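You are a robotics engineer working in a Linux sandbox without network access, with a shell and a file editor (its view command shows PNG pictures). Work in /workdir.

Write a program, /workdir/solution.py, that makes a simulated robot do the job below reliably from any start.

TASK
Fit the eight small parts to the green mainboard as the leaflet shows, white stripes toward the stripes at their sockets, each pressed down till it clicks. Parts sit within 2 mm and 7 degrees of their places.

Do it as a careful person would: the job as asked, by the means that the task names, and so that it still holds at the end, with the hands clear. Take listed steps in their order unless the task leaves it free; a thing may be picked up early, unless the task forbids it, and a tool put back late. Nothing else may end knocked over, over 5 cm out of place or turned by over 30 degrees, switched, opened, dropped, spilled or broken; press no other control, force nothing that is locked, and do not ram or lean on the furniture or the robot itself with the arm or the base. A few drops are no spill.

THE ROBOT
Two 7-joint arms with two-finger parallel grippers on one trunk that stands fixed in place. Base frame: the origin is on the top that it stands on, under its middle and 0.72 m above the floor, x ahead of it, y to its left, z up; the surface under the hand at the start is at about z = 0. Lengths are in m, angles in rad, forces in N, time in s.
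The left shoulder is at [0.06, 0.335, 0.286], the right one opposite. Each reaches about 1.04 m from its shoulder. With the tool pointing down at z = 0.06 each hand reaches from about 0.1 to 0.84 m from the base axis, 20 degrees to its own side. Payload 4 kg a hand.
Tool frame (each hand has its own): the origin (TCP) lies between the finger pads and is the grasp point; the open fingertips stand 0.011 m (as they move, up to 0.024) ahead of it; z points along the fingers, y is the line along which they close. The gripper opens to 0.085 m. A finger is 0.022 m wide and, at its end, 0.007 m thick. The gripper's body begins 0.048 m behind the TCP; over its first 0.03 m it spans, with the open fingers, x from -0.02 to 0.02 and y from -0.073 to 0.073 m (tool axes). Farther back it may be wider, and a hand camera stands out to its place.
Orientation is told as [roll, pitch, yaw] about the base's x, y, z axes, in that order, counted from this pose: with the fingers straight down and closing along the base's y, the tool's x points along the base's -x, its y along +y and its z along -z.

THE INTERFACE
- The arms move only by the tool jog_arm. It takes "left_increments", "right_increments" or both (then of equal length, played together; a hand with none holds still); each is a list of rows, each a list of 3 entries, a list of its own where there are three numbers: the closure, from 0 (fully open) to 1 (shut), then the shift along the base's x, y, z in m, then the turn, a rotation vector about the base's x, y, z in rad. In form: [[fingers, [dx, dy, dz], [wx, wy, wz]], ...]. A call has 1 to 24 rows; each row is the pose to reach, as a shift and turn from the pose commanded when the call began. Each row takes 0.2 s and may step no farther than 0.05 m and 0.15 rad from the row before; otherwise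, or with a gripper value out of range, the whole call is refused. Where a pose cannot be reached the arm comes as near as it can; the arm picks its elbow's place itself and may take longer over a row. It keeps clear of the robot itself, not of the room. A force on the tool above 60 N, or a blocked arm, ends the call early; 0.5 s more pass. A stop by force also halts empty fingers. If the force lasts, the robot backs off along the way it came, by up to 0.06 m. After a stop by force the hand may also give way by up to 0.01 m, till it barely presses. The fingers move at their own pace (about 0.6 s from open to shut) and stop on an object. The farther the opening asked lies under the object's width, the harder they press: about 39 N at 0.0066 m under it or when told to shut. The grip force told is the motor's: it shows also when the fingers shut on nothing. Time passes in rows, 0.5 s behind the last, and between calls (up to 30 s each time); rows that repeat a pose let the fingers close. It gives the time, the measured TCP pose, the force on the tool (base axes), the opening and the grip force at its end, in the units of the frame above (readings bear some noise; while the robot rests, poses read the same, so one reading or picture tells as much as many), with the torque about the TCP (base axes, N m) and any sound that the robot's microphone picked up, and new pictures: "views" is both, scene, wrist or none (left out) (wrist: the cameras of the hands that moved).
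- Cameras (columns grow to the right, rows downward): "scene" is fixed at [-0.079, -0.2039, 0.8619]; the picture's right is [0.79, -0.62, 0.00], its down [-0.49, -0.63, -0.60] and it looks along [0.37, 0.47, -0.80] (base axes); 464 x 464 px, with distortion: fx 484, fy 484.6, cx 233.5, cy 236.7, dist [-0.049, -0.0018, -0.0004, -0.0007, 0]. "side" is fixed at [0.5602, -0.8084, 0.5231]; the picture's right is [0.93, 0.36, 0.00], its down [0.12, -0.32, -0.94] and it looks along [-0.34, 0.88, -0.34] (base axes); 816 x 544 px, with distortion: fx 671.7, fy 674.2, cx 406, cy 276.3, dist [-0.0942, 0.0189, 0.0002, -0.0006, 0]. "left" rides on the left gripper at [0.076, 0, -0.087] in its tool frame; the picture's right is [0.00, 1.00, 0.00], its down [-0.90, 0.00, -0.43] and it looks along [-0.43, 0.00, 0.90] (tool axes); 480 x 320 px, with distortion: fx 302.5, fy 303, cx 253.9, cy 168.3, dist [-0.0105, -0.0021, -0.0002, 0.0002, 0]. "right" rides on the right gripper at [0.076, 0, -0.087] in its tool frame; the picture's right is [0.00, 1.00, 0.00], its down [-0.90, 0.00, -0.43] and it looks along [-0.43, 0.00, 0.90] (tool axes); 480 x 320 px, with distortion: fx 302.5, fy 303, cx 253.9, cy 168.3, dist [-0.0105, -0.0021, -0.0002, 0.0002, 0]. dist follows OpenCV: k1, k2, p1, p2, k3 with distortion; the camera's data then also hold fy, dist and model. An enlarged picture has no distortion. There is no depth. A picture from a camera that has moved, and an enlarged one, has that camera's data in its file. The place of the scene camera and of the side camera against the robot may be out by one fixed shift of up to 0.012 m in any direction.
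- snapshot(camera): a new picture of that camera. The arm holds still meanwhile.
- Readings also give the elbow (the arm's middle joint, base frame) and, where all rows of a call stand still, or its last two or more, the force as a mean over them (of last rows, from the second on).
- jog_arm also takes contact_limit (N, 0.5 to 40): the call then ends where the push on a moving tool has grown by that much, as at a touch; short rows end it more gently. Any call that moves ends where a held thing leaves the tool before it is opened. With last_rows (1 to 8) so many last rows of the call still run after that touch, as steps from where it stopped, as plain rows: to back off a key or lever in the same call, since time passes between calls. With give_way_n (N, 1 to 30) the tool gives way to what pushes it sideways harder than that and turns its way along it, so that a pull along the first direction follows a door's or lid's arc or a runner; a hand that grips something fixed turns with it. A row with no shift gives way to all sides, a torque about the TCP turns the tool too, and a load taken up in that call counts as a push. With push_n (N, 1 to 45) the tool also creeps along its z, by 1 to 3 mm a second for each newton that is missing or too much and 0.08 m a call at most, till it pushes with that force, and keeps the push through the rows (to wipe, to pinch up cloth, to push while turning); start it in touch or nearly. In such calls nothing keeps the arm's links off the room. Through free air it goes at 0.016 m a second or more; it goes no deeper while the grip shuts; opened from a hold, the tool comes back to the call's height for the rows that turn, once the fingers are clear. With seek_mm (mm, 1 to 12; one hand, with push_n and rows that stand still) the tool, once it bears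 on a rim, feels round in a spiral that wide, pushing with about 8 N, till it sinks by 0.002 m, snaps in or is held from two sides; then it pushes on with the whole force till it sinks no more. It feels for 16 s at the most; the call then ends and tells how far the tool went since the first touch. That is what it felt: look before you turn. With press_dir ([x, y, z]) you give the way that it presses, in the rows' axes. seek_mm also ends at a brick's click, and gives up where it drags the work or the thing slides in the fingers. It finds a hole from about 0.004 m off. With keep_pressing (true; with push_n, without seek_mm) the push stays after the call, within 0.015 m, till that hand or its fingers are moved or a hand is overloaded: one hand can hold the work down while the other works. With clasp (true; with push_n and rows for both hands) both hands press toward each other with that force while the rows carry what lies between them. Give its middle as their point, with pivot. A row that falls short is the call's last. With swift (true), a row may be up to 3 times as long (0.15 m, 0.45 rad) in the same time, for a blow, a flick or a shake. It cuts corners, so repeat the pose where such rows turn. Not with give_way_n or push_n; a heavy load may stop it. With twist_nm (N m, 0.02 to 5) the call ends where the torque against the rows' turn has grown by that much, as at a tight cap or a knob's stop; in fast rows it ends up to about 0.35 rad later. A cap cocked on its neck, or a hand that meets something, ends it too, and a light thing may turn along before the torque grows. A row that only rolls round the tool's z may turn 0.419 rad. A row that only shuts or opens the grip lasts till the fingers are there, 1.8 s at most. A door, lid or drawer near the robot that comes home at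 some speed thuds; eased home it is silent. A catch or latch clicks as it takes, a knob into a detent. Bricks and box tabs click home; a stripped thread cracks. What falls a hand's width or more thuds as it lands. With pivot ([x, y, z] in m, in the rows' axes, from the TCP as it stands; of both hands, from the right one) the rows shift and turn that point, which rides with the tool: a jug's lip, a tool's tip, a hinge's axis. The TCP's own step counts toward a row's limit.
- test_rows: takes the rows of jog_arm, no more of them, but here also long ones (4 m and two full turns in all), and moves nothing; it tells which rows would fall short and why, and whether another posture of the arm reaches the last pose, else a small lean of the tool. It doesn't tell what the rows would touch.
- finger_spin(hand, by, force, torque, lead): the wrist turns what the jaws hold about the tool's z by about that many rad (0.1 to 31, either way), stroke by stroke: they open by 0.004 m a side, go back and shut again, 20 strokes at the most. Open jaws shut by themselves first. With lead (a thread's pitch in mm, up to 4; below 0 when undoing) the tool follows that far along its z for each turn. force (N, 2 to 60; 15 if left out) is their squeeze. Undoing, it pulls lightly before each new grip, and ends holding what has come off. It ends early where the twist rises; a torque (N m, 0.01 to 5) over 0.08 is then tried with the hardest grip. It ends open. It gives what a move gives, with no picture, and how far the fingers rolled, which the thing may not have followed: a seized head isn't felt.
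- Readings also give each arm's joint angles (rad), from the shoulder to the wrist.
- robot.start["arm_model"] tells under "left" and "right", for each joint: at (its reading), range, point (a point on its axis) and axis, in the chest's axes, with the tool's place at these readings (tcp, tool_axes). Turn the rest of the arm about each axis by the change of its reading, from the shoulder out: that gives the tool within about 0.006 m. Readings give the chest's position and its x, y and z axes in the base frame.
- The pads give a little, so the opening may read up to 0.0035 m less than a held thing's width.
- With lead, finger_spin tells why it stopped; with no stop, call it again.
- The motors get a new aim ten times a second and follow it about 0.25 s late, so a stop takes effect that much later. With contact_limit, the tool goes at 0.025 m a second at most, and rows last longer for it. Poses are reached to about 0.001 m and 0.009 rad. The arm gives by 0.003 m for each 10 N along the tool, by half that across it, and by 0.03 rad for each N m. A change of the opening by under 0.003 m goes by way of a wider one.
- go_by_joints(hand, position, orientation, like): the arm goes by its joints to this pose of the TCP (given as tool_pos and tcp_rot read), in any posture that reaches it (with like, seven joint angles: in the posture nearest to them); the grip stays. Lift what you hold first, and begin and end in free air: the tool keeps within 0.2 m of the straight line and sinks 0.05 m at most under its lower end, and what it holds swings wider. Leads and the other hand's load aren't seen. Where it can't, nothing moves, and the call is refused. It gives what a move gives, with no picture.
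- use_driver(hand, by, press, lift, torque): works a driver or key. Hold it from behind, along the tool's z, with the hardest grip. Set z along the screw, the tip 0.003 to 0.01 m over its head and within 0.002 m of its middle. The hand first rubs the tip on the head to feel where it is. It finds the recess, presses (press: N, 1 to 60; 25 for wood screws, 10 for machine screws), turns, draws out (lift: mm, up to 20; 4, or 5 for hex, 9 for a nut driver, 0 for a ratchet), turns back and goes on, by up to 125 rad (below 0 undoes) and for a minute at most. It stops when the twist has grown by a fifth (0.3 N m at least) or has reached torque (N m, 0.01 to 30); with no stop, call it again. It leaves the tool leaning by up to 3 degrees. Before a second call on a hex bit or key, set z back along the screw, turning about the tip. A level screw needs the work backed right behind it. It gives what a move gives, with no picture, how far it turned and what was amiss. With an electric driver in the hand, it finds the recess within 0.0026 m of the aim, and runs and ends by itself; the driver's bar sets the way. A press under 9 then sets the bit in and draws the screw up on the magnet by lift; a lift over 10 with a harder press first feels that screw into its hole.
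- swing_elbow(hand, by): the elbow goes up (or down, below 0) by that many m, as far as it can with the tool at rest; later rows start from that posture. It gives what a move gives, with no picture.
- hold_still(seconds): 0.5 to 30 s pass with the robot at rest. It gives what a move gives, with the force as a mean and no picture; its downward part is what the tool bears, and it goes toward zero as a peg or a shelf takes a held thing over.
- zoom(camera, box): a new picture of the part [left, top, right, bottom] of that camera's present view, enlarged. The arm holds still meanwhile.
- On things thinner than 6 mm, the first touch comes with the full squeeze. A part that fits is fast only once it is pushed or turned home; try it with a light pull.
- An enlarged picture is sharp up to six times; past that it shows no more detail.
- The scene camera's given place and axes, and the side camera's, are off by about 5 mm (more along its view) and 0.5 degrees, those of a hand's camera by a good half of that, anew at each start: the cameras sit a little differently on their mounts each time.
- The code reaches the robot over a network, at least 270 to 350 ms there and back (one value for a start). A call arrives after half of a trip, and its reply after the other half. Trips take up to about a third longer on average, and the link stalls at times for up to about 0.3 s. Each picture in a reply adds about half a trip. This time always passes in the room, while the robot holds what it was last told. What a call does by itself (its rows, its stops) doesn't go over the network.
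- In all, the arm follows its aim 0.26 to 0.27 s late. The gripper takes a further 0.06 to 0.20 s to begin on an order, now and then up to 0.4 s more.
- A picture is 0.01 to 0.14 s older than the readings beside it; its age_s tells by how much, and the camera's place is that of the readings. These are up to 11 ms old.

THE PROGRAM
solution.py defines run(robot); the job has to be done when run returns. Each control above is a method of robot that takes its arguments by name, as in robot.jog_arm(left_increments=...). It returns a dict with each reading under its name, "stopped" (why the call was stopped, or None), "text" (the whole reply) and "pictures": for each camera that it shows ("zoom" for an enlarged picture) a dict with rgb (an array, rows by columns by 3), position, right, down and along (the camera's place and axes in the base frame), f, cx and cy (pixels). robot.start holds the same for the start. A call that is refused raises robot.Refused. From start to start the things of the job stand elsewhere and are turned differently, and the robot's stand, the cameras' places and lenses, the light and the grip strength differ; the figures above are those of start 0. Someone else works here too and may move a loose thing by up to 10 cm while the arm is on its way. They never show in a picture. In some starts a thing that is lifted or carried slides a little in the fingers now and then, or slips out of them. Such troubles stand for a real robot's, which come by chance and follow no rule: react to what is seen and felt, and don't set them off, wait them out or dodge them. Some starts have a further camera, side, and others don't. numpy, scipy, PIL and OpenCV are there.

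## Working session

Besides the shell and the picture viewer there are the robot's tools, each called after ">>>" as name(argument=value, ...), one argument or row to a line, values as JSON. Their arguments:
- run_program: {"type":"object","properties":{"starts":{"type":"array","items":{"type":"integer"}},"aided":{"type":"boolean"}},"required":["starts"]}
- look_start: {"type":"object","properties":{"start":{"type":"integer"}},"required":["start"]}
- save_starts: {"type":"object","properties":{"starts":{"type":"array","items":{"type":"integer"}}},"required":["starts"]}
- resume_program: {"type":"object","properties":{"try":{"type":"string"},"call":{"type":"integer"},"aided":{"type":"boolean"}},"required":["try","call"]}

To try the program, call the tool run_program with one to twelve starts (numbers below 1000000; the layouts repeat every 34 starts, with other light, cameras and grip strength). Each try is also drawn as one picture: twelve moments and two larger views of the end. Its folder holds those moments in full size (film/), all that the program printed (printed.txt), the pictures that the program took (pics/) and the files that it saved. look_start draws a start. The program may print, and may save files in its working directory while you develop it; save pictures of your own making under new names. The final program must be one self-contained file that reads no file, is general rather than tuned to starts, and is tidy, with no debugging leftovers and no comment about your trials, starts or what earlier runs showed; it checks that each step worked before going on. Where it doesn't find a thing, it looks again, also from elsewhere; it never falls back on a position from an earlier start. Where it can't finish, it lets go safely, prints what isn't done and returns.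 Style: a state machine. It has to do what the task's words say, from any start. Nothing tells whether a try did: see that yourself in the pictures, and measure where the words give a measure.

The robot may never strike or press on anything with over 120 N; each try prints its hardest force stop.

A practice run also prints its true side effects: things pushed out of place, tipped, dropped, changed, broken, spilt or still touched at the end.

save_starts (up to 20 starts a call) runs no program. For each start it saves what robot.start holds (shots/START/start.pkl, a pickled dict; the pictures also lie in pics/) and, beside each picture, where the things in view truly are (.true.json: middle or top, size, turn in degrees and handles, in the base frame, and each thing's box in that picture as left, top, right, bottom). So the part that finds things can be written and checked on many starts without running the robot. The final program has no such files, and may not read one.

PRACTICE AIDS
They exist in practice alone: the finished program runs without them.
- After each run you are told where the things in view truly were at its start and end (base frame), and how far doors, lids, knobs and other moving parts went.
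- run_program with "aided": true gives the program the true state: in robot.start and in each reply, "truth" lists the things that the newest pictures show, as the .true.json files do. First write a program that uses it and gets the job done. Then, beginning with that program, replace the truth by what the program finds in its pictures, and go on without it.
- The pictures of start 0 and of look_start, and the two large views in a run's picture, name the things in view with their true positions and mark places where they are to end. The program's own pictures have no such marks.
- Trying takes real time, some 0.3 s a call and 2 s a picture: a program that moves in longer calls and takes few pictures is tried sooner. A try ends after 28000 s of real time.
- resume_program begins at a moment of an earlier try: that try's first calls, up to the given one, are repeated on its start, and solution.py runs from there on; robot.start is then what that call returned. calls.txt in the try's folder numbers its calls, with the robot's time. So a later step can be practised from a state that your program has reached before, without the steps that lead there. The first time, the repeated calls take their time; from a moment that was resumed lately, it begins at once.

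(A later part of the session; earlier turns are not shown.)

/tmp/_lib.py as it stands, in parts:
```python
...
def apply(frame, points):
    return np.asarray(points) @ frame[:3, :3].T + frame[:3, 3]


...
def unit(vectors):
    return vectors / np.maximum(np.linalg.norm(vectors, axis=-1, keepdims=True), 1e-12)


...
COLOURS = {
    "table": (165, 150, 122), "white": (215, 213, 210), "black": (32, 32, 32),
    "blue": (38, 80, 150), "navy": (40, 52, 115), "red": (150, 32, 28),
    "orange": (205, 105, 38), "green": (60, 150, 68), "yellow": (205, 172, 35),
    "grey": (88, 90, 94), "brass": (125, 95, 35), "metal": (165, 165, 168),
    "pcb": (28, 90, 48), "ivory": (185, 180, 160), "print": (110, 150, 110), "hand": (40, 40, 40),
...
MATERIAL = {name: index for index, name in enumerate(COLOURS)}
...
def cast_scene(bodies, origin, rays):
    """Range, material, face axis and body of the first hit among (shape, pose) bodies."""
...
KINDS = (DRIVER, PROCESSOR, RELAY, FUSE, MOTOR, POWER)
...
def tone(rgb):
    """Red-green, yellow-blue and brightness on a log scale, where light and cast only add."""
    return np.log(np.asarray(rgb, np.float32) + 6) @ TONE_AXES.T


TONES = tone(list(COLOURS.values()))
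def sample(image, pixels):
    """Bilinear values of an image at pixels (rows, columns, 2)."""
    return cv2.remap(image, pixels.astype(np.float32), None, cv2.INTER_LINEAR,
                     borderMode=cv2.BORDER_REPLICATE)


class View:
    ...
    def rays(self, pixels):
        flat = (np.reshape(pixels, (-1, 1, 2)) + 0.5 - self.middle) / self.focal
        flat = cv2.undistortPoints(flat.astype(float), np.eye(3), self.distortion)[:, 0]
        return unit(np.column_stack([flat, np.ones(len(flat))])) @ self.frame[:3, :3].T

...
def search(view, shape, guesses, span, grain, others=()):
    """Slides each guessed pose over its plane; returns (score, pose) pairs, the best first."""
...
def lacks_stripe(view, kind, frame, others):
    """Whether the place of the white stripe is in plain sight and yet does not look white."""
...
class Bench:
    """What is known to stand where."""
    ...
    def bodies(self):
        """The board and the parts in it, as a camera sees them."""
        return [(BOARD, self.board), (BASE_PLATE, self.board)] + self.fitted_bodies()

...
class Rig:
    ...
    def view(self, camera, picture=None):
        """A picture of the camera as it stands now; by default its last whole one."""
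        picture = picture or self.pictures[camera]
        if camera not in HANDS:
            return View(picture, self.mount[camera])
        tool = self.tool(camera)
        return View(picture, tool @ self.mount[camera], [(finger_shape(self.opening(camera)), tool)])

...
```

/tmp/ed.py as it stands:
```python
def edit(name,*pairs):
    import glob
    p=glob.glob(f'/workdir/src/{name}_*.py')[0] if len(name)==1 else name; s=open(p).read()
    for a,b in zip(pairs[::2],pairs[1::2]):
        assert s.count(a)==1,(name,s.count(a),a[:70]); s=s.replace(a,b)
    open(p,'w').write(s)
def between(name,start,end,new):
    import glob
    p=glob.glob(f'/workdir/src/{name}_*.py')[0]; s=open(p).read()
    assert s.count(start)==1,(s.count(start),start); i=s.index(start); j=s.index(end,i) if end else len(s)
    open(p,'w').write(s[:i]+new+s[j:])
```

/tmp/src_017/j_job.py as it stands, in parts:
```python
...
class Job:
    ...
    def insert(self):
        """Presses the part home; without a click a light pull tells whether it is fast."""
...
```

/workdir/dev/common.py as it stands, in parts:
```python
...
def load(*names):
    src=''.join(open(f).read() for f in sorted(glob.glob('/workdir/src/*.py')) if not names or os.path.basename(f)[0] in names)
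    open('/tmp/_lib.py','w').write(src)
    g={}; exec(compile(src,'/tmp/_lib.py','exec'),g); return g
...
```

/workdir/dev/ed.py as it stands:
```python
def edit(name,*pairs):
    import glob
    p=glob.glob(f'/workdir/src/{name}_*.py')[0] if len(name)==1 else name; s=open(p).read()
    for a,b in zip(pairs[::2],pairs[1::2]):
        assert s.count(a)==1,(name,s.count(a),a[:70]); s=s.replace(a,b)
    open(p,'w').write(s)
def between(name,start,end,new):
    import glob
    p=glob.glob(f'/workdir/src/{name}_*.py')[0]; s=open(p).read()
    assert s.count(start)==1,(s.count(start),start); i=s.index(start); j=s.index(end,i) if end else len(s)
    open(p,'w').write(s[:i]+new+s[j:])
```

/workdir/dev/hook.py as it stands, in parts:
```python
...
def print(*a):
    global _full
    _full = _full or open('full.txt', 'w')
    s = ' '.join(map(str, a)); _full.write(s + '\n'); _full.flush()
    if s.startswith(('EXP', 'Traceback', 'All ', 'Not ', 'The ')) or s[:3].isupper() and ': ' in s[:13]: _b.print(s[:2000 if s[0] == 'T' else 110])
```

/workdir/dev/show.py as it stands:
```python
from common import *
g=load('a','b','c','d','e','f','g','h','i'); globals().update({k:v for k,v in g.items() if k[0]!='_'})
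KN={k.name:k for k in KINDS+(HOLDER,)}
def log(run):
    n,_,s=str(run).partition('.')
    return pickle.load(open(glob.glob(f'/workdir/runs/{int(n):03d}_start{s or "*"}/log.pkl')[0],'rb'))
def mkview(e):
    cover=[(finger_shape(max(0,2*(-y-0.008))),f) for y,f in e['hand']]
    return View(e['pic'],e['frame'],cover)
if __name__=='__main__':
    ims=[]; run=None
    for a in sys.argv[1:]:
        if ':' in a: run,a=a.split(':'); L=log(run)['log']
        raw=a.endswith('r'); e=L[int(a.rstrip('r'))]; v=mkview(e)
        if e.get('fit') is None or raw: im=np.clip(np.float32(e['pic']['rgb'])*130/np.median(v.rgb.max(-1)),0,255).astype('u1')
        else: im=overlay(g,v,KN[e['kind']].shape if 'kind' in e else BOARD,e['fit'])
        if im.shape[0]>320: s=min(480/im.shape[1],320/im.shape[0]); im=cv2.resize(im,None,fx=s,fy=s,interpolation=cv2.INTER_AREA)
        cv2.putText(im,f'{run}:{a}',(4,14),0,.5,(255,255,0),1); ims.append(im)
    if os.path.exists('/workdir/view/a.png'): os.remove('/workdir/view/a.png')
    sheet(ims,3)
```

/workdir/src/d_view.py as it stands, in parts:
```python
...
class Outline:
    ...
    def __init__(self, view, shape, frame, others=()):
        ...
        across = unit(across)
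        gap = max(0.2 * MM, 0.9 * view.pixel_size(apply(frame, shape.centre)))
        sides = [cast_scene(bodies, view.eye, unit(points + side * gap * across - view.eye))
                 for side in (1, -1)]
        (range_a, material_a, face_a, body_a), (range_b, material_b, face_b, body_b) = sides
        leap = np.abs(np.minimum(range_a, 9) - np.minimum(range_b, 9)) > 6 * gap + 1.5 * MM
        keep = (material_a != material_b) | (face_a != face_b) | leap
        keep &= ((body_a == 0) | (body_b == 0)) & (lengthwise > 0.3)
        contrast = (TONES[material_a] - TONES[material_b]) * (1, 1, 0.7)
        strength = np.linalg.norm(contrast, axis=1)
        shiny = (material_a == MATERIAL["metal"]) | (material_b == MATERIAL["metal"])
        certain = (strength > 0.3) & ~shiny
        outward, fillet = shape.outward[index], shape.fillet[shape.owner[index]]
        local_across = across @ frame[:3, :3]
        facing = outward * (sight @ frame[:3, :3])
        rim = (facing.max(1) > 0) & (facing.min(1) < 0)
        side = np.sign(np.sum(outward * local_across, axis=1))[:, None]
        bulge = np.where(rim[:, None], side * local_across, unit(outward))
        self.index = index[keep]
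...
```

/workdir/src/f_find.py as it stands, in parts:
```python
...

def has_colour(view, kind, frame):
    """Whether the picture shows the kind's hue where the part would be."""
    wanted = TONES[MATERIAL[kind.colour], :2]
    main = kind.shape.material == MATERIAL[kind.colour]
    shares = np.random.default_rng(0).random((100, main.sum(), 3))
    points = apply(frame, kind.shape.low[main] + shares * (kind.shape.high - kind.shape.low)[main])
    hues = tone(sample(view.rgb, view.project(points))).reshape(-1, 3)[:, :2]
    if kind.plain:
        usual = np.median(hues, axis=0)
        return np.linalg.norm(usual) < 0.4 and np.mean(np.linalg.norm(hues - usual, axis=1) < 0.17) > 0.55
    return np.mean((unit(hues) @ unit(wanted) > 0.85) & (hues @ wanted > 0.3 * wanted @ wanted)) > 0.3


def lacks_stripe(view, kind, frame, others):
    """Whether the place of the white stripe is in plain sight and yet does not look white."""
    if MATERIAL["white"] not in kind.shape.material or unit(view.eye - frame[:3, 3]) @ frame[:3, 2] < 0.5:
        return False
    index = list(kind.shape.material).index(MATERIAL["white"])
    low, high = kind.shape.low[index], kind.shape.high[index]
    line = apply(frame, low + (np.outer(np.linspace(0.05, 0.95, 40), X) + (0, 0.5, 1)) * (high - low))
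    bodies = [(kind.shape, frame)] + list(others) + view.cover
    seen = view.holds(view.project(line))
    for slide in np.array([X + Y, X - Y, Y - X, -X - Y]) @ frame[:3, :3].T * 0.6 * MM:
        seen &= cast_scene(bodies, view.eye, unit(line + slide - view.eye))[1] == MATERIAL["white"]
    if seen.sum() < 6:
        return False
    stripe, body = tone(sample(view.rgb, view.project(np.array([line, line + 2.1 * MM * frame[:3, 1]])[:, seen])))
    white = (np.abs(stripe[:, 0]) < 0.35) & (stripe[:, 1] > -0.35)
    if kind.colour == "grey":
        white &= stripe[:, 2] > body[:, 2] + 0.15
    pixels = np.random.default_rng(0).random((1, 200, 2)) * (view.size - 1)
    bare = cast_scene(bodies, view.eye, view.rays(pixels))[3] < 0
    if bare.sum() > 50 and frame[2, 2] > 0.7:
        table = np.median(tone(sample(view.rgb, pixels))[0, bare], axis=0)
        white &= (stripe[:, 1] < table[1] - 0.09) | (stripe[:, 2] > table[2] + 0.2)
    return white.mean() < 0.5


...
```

View /workdir/view/a.png

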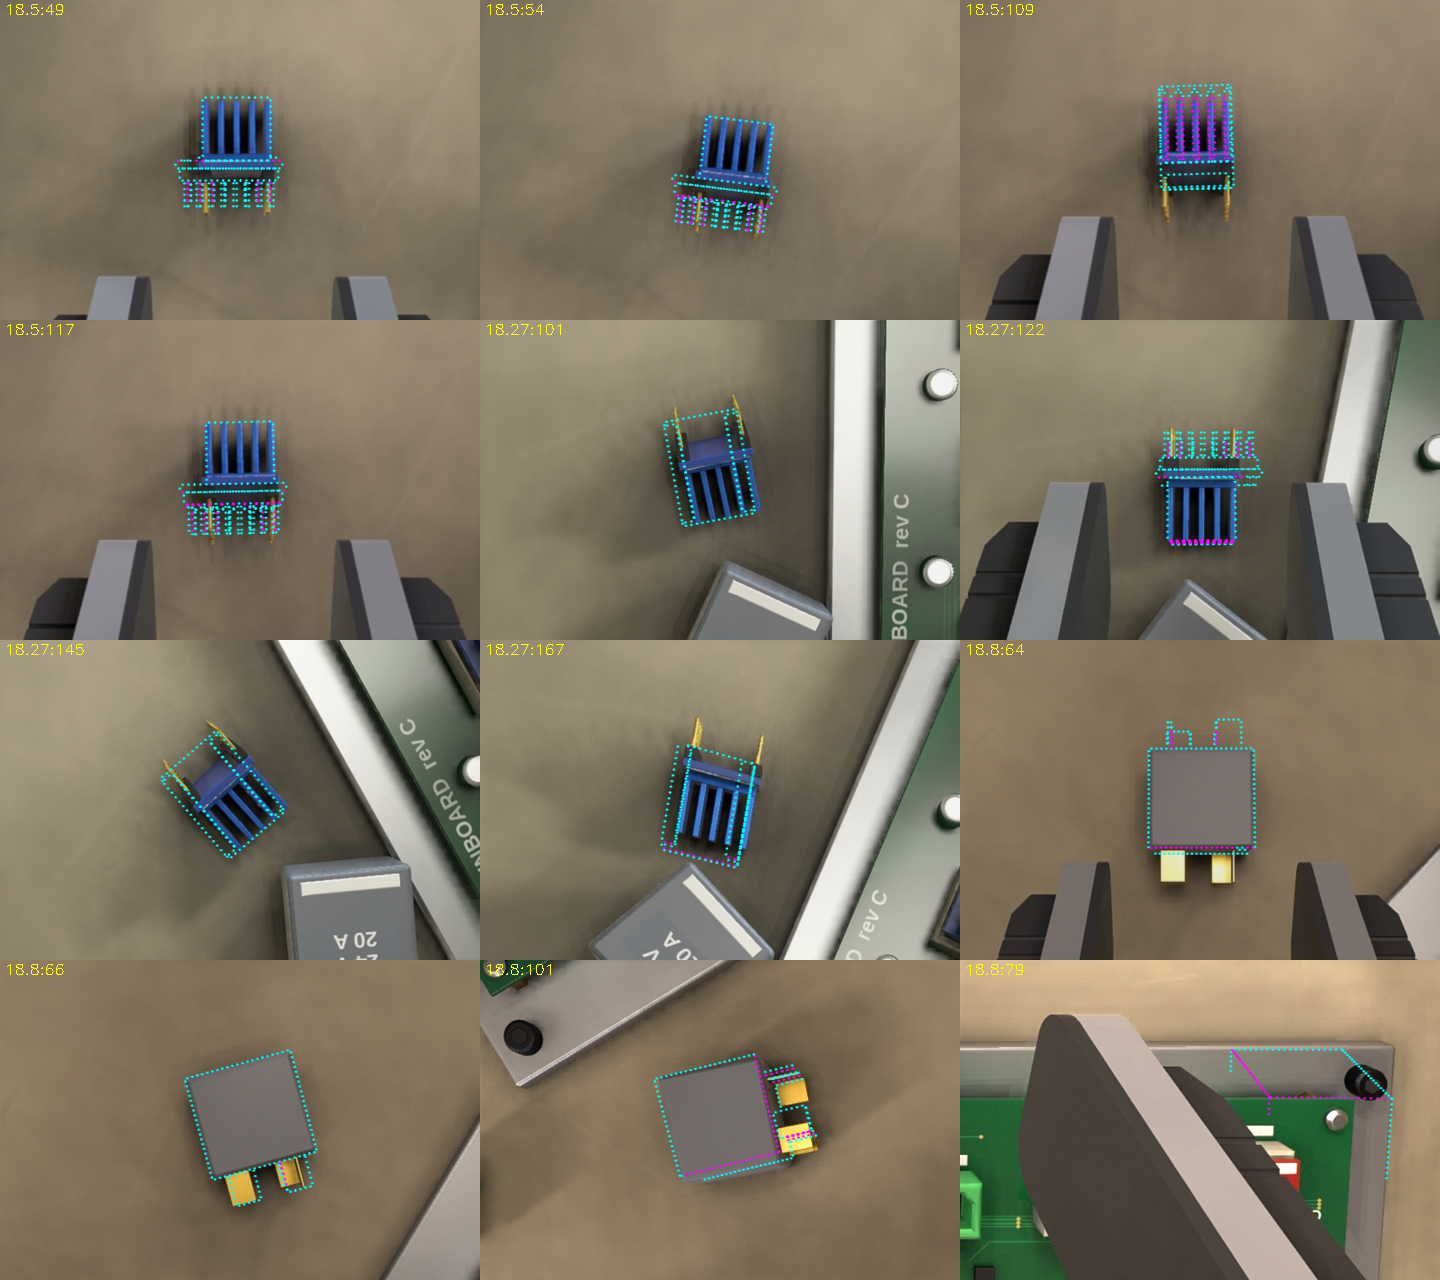

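```bash
cd /workdir; export OMP_NUM_THREADS=1 OPENBLAS_NUM_THREADS=1; cat > dev/ds0.py <<'E'
# collects the logged part pictures with the sockets filled at that time
from show import *
import re, collections
out=[]
for d in sorted(glob.glob('/workdir/runs/0*_start*')):
    r=int(d.split('/')[-1][:3]); s=d.split('start')[-1]
    if r<int(sys.argv[1]) or not os.path.exists(d+'/log.pkl'): continue
    L=pickle.load(open(d+'/log.pkl','rb')); seated=set(); sock=None
    for l in open(d+'/full.txt'):
        m=re.search(r'socket (\d) cost',l)
        if m: sock=int(m[1])
        if l.startswith('CHECK t'): seated=seated|{sock}
        if l.startswith('CHECK: '): seated=seated-{sock}
        m=re.search(r'locate_part.* #(\d+) .* a (\S+)',l)
        if m: out.append(dict(L['log'][int(m[1])],id=f'{r}.{s}:{m[1]}',a=float(m[2]),seated=seated,board=L['board']))
print(len(out),collections.Counter((e['kind'][:4],e['fit'] is not None and e['a']>0.3, e['fit'] is not None and abs(e['fit'][2,:3]@KN[e['kind']].rests[0][2,:3])>0.98) for e in out))
pickle.dump(out,open('/tmp/ds.pkl','wb'))
E
python3 dev/ds0.py 16; ls -la /tmp/ds.pkl; python3 - <<'E'
import sys; sys.path.insert(0,'dev')
from show import *
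for k in KINDS: print(k.name,[r[2,:3].round(2).tolist() for r in k.rests])
for n,t in zip(COLOURS,TONES): print(n,t.round(2),end='; ')
E
```

```text
830 Counter({('driv', True, np.True_): 157, ('flat', True, np.True_): 112, ('rela', True, np.True_): 67, ('rela', False, np.True_): 67, ('proc', True, np.True_): 66, ('powe', True, np.True_): 63, ('driv', True, np.False_): 61, ('driv', False, False): 57, ('moto', True, np.True_): 55, ('rela', False, False): 44, ('fuse', True, np.True_): 30, ('moto', True, np.False_): 12, ('powe', False, False): 8, ('rela', True, np.False_): 7, ('driv', False, np.True_): 5, ('proc', True, np.False_): 5, ('flat', True, np.False_): 4, ('fuse', False, np.True_): 3, ('proc', False, False): 3, ('powe', False, np.True_): 2, ('flat', False, False): 2})
-rw-r--r-- 1 agent agent 397244748 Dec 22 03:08 /tmp/ds.pkl
driver module [[0.0, 0.0, 1.0], [-1.0, 0.0, -0.05], [1.0, 0.0, -0.05], [-0.0, -0.98, -0.18], [0.0, 0.92, -0.4], [-0.0, 0.0, -1.0]]
processor module [[0.0, 0.0, 1.0], [0.0, 0.95, 0.32], [-0.0, -0.95, 0.32], [-0.0, -1.0, -0.08], [-0.99, 0.0, -0.1], [0.99, 0.0, -0.1], [-0.0, 0.0, -1.0]]
relay [[0.0, 0.0, 1.0], [1.0, 0.0, 0.0], [0.0, 1.0, 0.0], [-0.0, -1.0, 0.0], [-1.0, 0.0, 0.0], [-0.0, -0.0, -1.0]]
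flat fuse [[0.0, 1.0, 0.05], [-1.0, 0.0, 0.03], [1.0, 0.0, 0.03], [0.0, 0.0, 1.0], [-0.0, 0.0, -1.0], [-0.0, -1.0, 0.05]]
motor connector [[0.0, 0.0, 1.0], [-0.0, -1.0, 0.0], [1.0, 0.0, 0.0], [-1.0, 0.0, 0.0], [0.0, 1.0, 0.0], [-0.0, -0.01, -1.0]]
power connector [[0.0, 0.0, 1.0], [-0.0, -1.0, 0.0], [1.0, 0.0, 0.0], [-1.0, 0.0, 0.0], [0.0, 1.0, 0.0], [-0.0, -0.01, -1.0]]
table [0.09 0.24 5.01]; white [0.01 0.02 5.39]; black [0.   0.   3.64]; blue [-0.67 -0.93  4.43]; navy [-0.23 -0.85  4.23]; red [1.41 0.82 4.07]; orange [0.64 1.25 4.62]; green [-0.86  0.32  4.51]; yellow [0.17 1.55 4.75]; grey [-0.02 -0.05  4.57]; brass [0.26 1.03 4.4 ]; metal [ 0.   -0.02  5.15]; pcb [-1.04  0.06  4.03]; ivory [0.03 0.13 5.2 ]; print [-0.3   0.15  4.85]; hand [0.   0.   3.83]; 
```

```bash
cd /workdir; export OMP_NUM_THREADS=1 OPENBLAS_NUM_THREADS=1; cp -r src /tmp/src_018; python3 - <<'E'
import sys; sys.path.insert(0,'dev')
from ed import *
edit('d','''        contrast = (TONES[material_a] - TONES[material_b]) * (1, 1, 0.7)
''','''        contrast = (TONES[material_a] - TONES[material_b]) * (1, 1, 0.7)
        contrast[(material_a == MATERIAL["brass"]) | (material_b == MATERIAL["brass"]), 2] = 0
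''')
between('f','def has_colour(','def lacks_stripe(','''class Colouring:
    """Tells how much better the colours of a picture are explained with a part in it than without."""

    def __init__(self, view, others):
        self.view = view
        pixels = np.stack(np.meshgrid(*[np.arange(2, size - 2, view.size.min() / 100) for size in view.size]), -1)
        self.rays = view.rays(pixels)
        self.reach, self.material, _, _ = cast_scene(list(others) + view.cover, view.eye, self.rays)
        tones = tone(sample(view.rgb, pixels)).reshape(-1, 3)
        table = self.material == MATERIAL["table"]
        if table.mean() > 0.25:
            tones -= np.median(tones[table], axis=0) - TONES[MATERIAL["table"]]
        error = tones[:, None] - TONES
        hue = np.linalg.norm(error[..., :2], axis=-1) / (0.1 + 0.3 * np.linalg.norm(TONES[:, :2], axis=1))
        shade = np.maximum(np.abs(error[..., 2]) - 0.6, 0) / 0.4
        self.likelihood = np.log(np.exp(-0.5 * (hue ** 2 + shade ** 2)) + 0.1)

    def gain(self, kind, frame):
        """The gain summed over the part's outline, and as a share of the most that it could be."""
        reach, material, _, _ = cast_scene([(kind.rough, frame)], self.view.eye, self.rays)
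        shown = np.flatnonzero(reach < self.reach)
        total = np.sum(self.likelihood[shown, material[shown]] - self.likelihood[shown, self.material[shown]])
        return total, total / (2.4 * np.isfinite(reach).sum() + 1)


def has_colour(view, kind, frame):
    return True


''')
E
cat > dev/ds1.py <<'E'
from show import *
D=pickle.load(open('/tmp/ds.pkl','rb')); import collections
R=collections.defaultdict(list)
for e in D:
    if e['fit'] is None: continue
    B=Bench(); B.board=e['board']; B.seated=e['seated']; v=mkview(e); k=KN[e['kind']]
    t=time.time(); c=Colouring(v,B.bodies()); t1=time.time(); tot,sh=c.gain(k,e['fit']); t2=time.time()
    R[k.name[:4],e['a']>0.3].append((round(float(sh),2),e['id'],e['a']))
print(t1-t,t2-t1)
for k in sorted(R):
    r=sorted(R[k]); print(k,len(r),'med',r[len(r)//2][0],r[:9] if k[1] else r[-9:])
E
python3 dev/ds1.py
```

```text
0.033852338790893555 0.0012903213500976562
('driv', False) 37 med 0.29 [(0.37, '16.55:165', 0.27), (0.38, '16.55:167', 0.28), (0.55, '16.55:161', 0.27), (0.55, '16.55:171', 0.25), (0.57, '16.55:233', 0.26), (0.58, '16.55:207', 0.24), (0.59, '16.55:213', 0.24), (0.6, '16.55:215', 0.24), (0.61, '16.55:173', 0.25)]
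('driv', True) 218 med 0.71 [(-0.02, '18.27:167', 0.37), (0.06, '18.5:109', 0.32), (0.06, '18.5:119', 0.32), (0.23, '18.27:252', 0.34), (0.34, '16.55:118', 0.33), (0.34, '16.55:181', 0.31), (0.34, '16.55:229', 0.32), (0.35, '16.55:177', 0.33), (0.35, '16.55:235', 0.32)]
('flat', True) 116 med 0.64 [(-0.22, '17.50:27', 0.33), (0.04, '18.29:115', 0.61), (0.04, '18.29:118', 0.66), (0.05, '18.29:122', 0.67), (0.05, '18.29:88', 0.68), (0.05, '18.29:90', 0.69), (0.07, '16.42:43', 0.54), (0.07, '18.29:110', 0.52), (0.07, '18.29:86', 0.69)]
('fuse', False) 3 med -0.61 [(-0.66, '16.48:40', 0.11), (-0.61, '16.48:56', 0.05), (-0.39, '16.55:193', 0.29)]
('fuse', True) 30 med 0.26 [(0.0, '16.48:41', 0.38), (0.07, '16.51:15', 0.47), (0.09, '16.40:16', 0.51), (0.09, '16.42:16', 0.4), (0.13, '16.60:12', 0.53), (0.15, '16.59:74', 0.75), (0.17, '18.29:15', 0.5), (0.17, '18.8:15', 0.48), (0.2, '18.30:15', 0.73)]
('moto', True) 67 med 0.52 [(0.3, '16.44:12', 0.65), (0.36, '16.49:18', 0.6), (0.36, '16.55:199', 0.59), (0.37, '16.55:19', 0.61), (0.41, '16.55:195', 0.55), (0.41, '18.8:205', 0.55), (0.43, '16.44:63', 0.69), (0.43, '18.30:17', 0.6), (0.43, '18.30:48', 0.32)]
('powe', False) 7 med 0.24 [(-0.13, '16.49:21', 0.14), (-0.1, '16.49:20', 0.28), (0.17, '16.49:22', 0.14), (0.24, '16.59:81', 0.25), (0.35, '16.59:80', 0.24), (0.45, '16.59:76', 0.16), (0.49, '16.59:79', 0.11)]
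('powe', True) 63 med 0.68 [(0.2, '16.48:69', 0.45), (0.25, '16.51:19', 0.56), (0.44, '18.27:37', 0.6), (0.45, '18.27:117', 0.61), (0.47, '18.27:192', 0.6), (0.54, '18.32:89', 0.73), (0.55, '16.48:70', 0.6), (0.55, '18.29:10', 0.6), (0.56, '16.49:79', 0.65)]
('proc', True) 71 med 0.65 [(0.26, '18.30:64', 0.42), (0.33, '16.48:38', 0.49), (0.37, '18.32:48', 0.47), (0.41, '18.32:43', 0.6), (0.43, '16.40:44', 0.59), (0.44, '16.40:15', 0.51), (0.45, '18.8:39', 0.64), (0.46, '18.32:41', 0.73), (0.46, '18.5:17', 0.68)]
('rela', False) 82 med -0.16 [(0.25, '16.49:14', 0.22), (0.25, '16.49:15', 0.21), (0.25, '18.8:101', 0.19), (0.26, '18.8:142', 0.2), (0.26, '18.8:168', 0.22), (0.31, '18.8:136', 0.14), (0.31, '18.8:66', 0.23), (0.32, '18.32:15', 0.19), (0.36, '16.45:17', 0.18)]
('rela', True) 74 med 0.15 [(-0.49, '18.8:116', 0.36), (-0.41, '16.55:141', 0.6), (-0.22, '18.8:79', 0.41), (-0.2, '18.29:48', 0.65), (-0.15, '18.8:150', 0.34), (-0.14, '17.47:31', 0.49), (-0.14, '17.47:34', 0.49), (-0.14, '18.30:49', 0.65), (-0.08, '17.55:23', 0.45)]
```

```bash
cd /workdir; export OMP_NUM_THREADS=1 OPENBLAS_NUM_THREADS=1; cat > dev/ds2.py <<'E'
from show import *
D=pickle.load(open('/tmp/ds.pkl','rb')); import collections
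R=collections.defaultdict(list); N=list(COLOURS); casts=[]
for e in D:
    if e['fit'] is None or e['a']<0.45: continue
    B=Bench(); B.board=e['board']; B.seated=e['seated']; v=mkview(e); k=KN[e['kind']]
    px=np.stack(np.meshgrid(*[np.arange(2,s-2,4.) for s in v.size]),-1); rays=v.rays(px)
    reach,m,_,body=cast_scene([(k.shape,e['fit'])]+B.bodies()+v.cover,v.eye,rays)
    t=tone(sample(v.rgb,px)).reshape(-1,3); tb=m==0
    if tb.mean()<0.25: continue
    c=np.median(t[tb],0)-TONES[0]; casts.append(c); t=t-c
    near=np.linalg.norm(np.cross(rays,apply(e['fit'],k.shape.centre)-v.eye),axis=1)<k.shape.radius*1.3
    M=m.reshape(px.shape[:2]); flat=(cv2.dilate(np.uint8(M),np.ones((3,3)))==cv2.erode(np.uint8(M),np.ones((3,3)))).ravel()
    for j in np.unique(m):
        s=(m==j)&(flat|(N[j]=='brass'))&(near|(j!=0))
        if s.sum()>5: R[N[j]+('' if body[s][0]==0 else '*')].append(t[s][np.random.randint(s.sum(),size=30)])
print('cast',np.percentile(casts,[2,50,98],axis=0).T.round(2).tolist())
for n in sorted(R):
    t=np.vstack(R[n]); print(f'{n:8}',len(R[n]),TONES[MATERIAL[n.rstrip("*")]].round(2),*[np.percentile(t[:,i],[3,16,50,84,97]).round(2) for i in range(3)])
E
python3 dev/ds2.py;  python3 dev/show.py 16.55:141 18.29:48 17.47:31 17.50:27 16.42:43 18.29:88
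```

```text
cast [[-0.03, 0.04, 0.09], [-0.04, 0.06, 0.17], [-0.64, -0.24, 0.08]]
black    50 [0.   0.   3.64] [-0.03  0.01  0.03  0.05  0.11] [-0.09  0.01  0.05  0.08  0.26] [3.04 3.7  4.05 4.44 4.53]
black*   19 [0.   0.   3.64] [-0.17 -0.03  0.02  0.05  0.08] [-0.08  0.02  0.04  0.1   0.26] [2.73 3.82 4.01 4.13 4.36]
blue     171 [-0.67 -0.93  4.43] [-1.05 -0.87 -0.66 -0.51 -0.23] [-1.64 -1.33 -0.94 -0.77 -0.5 ] [3.17 3.58 4.17 4.78 5.16]
blue*    15 [-0.67 -0.93  4.43] [-0.95 -0.8  -0.67 -0.35 -0.11] [-1.27 -1.03 -0.89 -0.6  -0.31] [3.22 3.92 4.29 4.53 4.77]
brass    139 [0.26 1.03 4.4 ] [0.07 0.13 0.2  0.26 0.38] [0.25 0.39 0.62 0.83 1.22] [3.24 3.72 4.21 4.62 5.18]
green    60 [-0.86  0.32  4.51] [-0.7  -0.63 -0.54 -0.25  0.04] [0.02 0.17 0.23 0.29 0.39] [3.87 4.3  4.76 4.86 5.35]
green*   8 [-0.86  0.32  4.51] [-0.88 -0.77 -0.69 -0.6   0.  ] [0.04 0.14 0.22 0.28 0.31] [3.49 3.97 4.31 4.66 5.3 ]
grey     46 [-0.02 -0.05  4.57] [-0.05 -0.01  0.01  0.05  0.07] [-0.11 -0.02  0.01  0.14  0.19] [3.97 4.11 4.75 4.97 5.22]
grey*    1 [-0.02 -0.05  4.57] [-0.07 -0.02  0.    0.01  0.02] [-0.06  0.01  0.04  0.16  0.18] [3.53 3.64 4.58 4.69 5.01]
hand*    184 [0.   0.   3.83] [-0.01  0.02  0.06  0.09  0.11] [0.01 0.07 0.17 0.25 0.28] [3.42 3.97 4.63 5.06 5.2 ]
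ivory*   26 [0.03 0.13 5.2 ] [-0.04  0.    0.05  0.07  0.08] [0.08 0.13 0.18 0.26 0.4 ] [3.47 4.14 5.   5.36 5.46]
metal    140 [ 0.   -0.02  5.15] [-0.06 -0.01  0.03  0.05  0.09] [-0.04  0.01  0.06  0.11  0.16] [4.25 4.57 4.97 5.45 5.81]
metal*   148 [ 0.   -0.02  5.15] [-0.12 -0.03  0.01  0.03  0.1 ] [-0.06  0.    0.04  0.08  0.24] [3.78 4.58 5.14 5.52 5.68]
navy     134 [-0.23 -0.85  4.23] [-0.45 -0.38 -0.22 -0.09 -0.02] [-0.91 -0.83 -0.64 -0.39 -0.21] [3.32 3.91 4.31 4.57 4.77]
navy*    2 [-0.23 -0.85  4.23] [-0.49 -0.42 -0.36 -0.28 -0.22] [-0.9  -0.87 -0.75 -0.72 -0.55] [3.8  3.83 4.02 4.31 4.67]
orange   63 [0.64 1.25 4.62] [0.02 0.51 0.61 0.65 0.68] [0.05 0.75 1.04 1.27 1.43] [3.88 4.24 4.75 4.94 5.25]
orange*  27 [0.64 1.25 4.62] [-0.22 -0.04  0.59  0.68  0.79] [0.05 0.13 1.17 1.42 1.72] [2.93 3.67 4.39 4.82 5.05]
pcb*     94 [-1.04  0.06  4.03] [-1.14 -0.82 -0.48 -0.14 -0.01] [-0.02  0.06  0.1   0.15  0.22] [3.72 4.05 4.31 4.88 5.44]
red      67 [1.41 0.82 4.07] [0.51 0.84 1.27 1.76 2.16] [0.31 0.52 0.84 1.16 1.38] [2.84 3.3  4.02 4.47 4.76]
red*     1 [1.41 0.82 4.07] [0.83 0.89 1.2  1.27 1.43] [0.63 0.69 0.85 0.95 1.09] [2.96 3.51 3.99 4.37 4.46]
table*   561 [0.09 0.24 5.01] [0.07 0.08 0.09 0.1  0.12] [0.21 0.23 0.24 0.26 0.29] [4.35 4.76 4.96 5.05 5.15]
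white    211 [0.01 0.02 5.39] [-0.02  0.01  0.02  0.03  0.04] [0.01 0.05 0.06 0.08 0.1 ] [4.9  5.26 5.45 5.54 5.69]
white*   18 [0.01 0.02 5.39] [-0.07 -0.04  0.02  0.04  0.07] [0.02 0.03 0.07 0.07 0.09] [5.13 5.3  5.38 5.48 5.59]
yellow   106 [0.17 1.55 4.75] [0.15 0.19 0.21 0.23 0.27] [0.67 1.16 1.63 2.33 3.02] [3.95 4.41 4.73 4.97 5.23]
```

View /workdir/view/a.png

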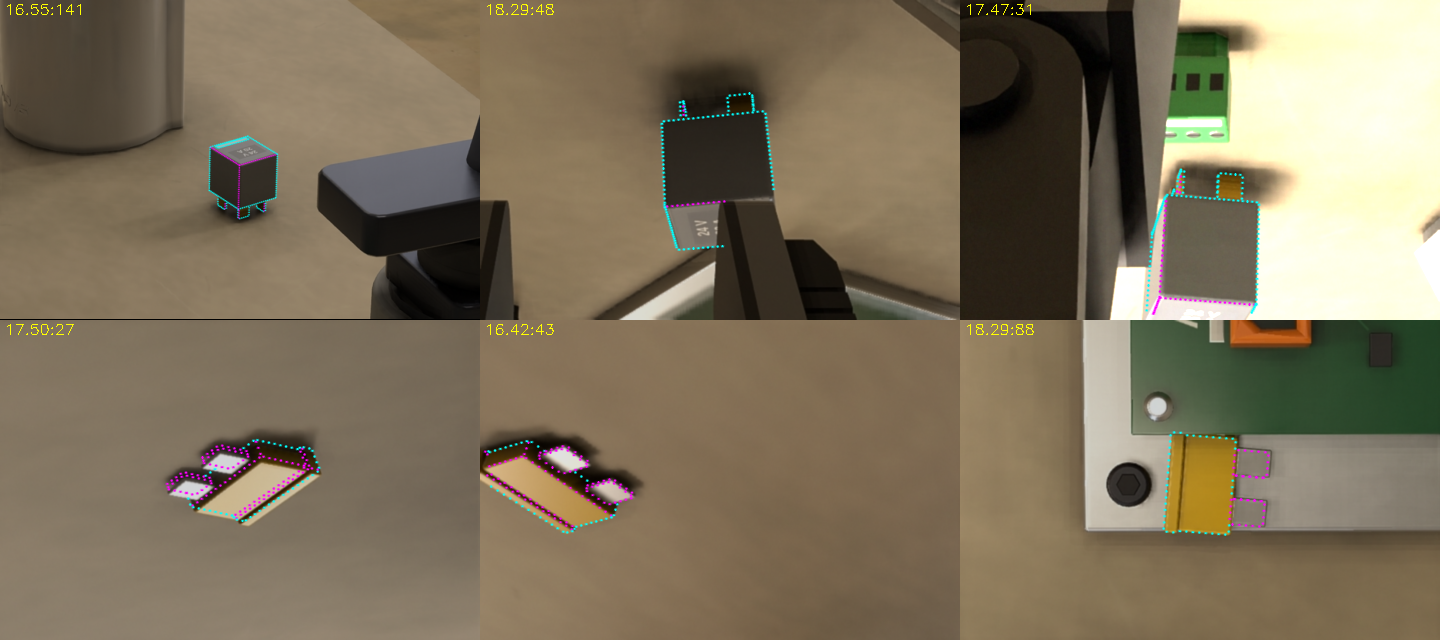

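```bash
cd /workdir; export OMP_NUM_THREADS=1 OPENBLAS_NUM_THREADS=1; python3 - <<'E'
import sys; sys.path.insert(0,'dev')
from ed import *
between('f','        error = tones[:, None] - TONES','def has_colour(','''        tones[:, :2] -= (0.02, 0.06) * (tones[:, 2:] < 9) * 0
        saturation = np.linalg.norm(TONES[:, :2], axis=1)
        spread = np.column_stack([0.09 + 0.4 * saturation, 0.07 + 0.1 * saturation, 0.55 + 0 * saturation])
        spread[MATERIAL["table"]] = 0.045, 0.035, 0.35
        error, along = tones[:, None] - TONES, unit(TONES[:, :2] + (0, 1e-6))
        error = np.stack([np.sum(error[..., :2] * along, axis=-1), np.sum(error[..., 1::-1] * along * (1, -1), axis=-1),
                          error[..., 2]], -1)
        self.likelihood = np.log(np.exp(-0.5 * np.sum((error / spread) ** 2, axis=-1)) / spread.prod(1) + 1.5)

    def gain(self, kind, frame):
        """The gain summed over the part's outline, and its mean there."""
        reach, material, _, _ = cast_scene([(kind.rough, frame)], self.view.eye, self.rays)
        shown = np.flatnonzero(reach < self.reach)
        total = np.sum(self.likelihood[shown, material[shown]] - self.likelihood[shown, self.material[shown]])
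        return total, total / (np.isfinite(reach).sum() + 1)


''')
E
python3 dev/ds1.py | cut -c1-330
```

```text
0.058536529541015625 0.0013210773468017578
('driv', False) 37 med 0.2 [(0.77, '18.5:51', 0.24), (0.79, '18.5:54', 0.14), (1.05, '16.55:171', 0.25), (1.17, '16.55:207', 0.24), (1.18, '16.55:161', 0.27), (1.2, '16.55:213', 0.24), (1.27, '16.55:215', 0.24), (1.31, '16.55:173', 0.25), (1.33, '16.55:233', 0.26)]
('driv', True) 218 med 2.09 [(-0.67, '18.27:167', 0.37), (-0.3, '18.5:119', 0.32), (-0.25, '18.5:109', 0.32), (0.18, '16.55:229', 0.32), (0.2, '16.55:235', 0.32), (0.22, '16.55:181', 0.31), (0.25, '16.55:118', 0.33), (0.26, '16.55:177', 0.33), (0.65, '18.27:252', 0.34)]
('flat', True) 116 med 1.91 [(-1.49, '17.50:27', 0.33), (0.09, '18.29:115', 0.61), (0.1, '18.29:118', 0.66), (0.1, '18.29:88', 0.68), (0.1, '18.29:90', 0.69), (0.11, '18.29:122', 0.67), (0.18, '18.29:110', 0.52), (0.2, '18.29:84', 0.7), (0.2, '18.29:86', 0.69)]
('fuse', False) 3 med -1.63 [(-3.42, '16.48:40', 0.11), (-1.63, '16.48:56', 0.05), (0.74, '16.55:193', 0.29)]
('fuse', True) 30 med 4.13 [(0.88, '16.48:41', 0.38), (2.97, '16.42:16', 0.4), (3.18, '16.40:16', 0.51), (3.18, '16.59:74', 0.75), (3.2, '16.51:15', 0.47), (3.35, '16.60:12', 0.53), (3.37, '16.48:15', 0.33), (3.4, '18.32:14', 0.45), (3.53, '18.29:15', 0.5)]
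('moto', True) 67 med 2.32 [(1.13, '18.30:48', 0.32), (1.67, '16.49:74', 0.61), (1.68, '18.27:9', 0.56), (1.9, '17.50:52', 0.73), (1.94, '18.5:12', 0.71), (1.94, '18.5:97', 0.71), (1.95, '18.8:159', 0.66), (2.02, '16.59:75', 0.63), (2.04, '16.42:10', 0.65)]
('powe', False) 7 med 0.93 [(0.11, '16.49:22', 0.14), (0.86, '16.49:21', 0.14), (0.86, '16.59:80', 0.24), (0.93, '16.49:20', 0.28), (1.03, '16.59:81', 0.25), (1.54, '16.59:76', 0.16), (1.64, '16.59:79', 0.11)]
('powe', True) 63 med 1.96 [(0.64, '16.48:69', 0.45), (1.02, '16.51:19', 0.56), (1.04, '18.8:41', 0.68), (1.23, '16.42:42', 0.63), (1.44, '17.47:70', 0.57), (1.59, '18.27:37', 0.6), (1.6, '18.27:143', 0.62), (1.6, '18.27:224', 0.64), (1.6, '18.27:255', 0.62)]
('proc', True) 71 med 1.56 [(0.69, '18.30:64', 0.42), (0.93, '18.32:48', 0.47), (0.94, '18.32:43', 0.6), (0.96, '18.5:17', 0.68), (1.05, '16.48:38', 0.49), (1.05, '18.32:41', 0.73), (1.07, '18.8:39', 0.64), (1.22, '16.42:40', 0.64), (1.24, '18.30:68', 0.71)]
('rela', False) 82 med 1.41 [(3.8, '16.60:11', 0.21), (3.83, '18.27:14', 0.22), (3.87, '16.51:14', 0.2), (3.87, '18.8:66', 0.23), (3.9, '16.42:17', 0.2), (3.92, '18.32:15', 0.19), (3.98, '18.27:26', 0.22), (4.16, '16.49:15', 0.21), (4.18, '16.49:14', 0.22)]
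('rela', True) 74 med 3.44 [(-1.51, '18.8:116', 0.36), (-0.46, '18.8:79', 0.41), (-0.26, '16.55:141', 0.6), (-0.21, '18.8:150', 0.34), (0.48, '16.55:13', 0.45), (0.67, '18.8:164', 0.32), (0.7, '18.8:169', 0.64), (1.23, '18.8:178', 0.63), (1.33, '18.29:48', 0.65)]
```

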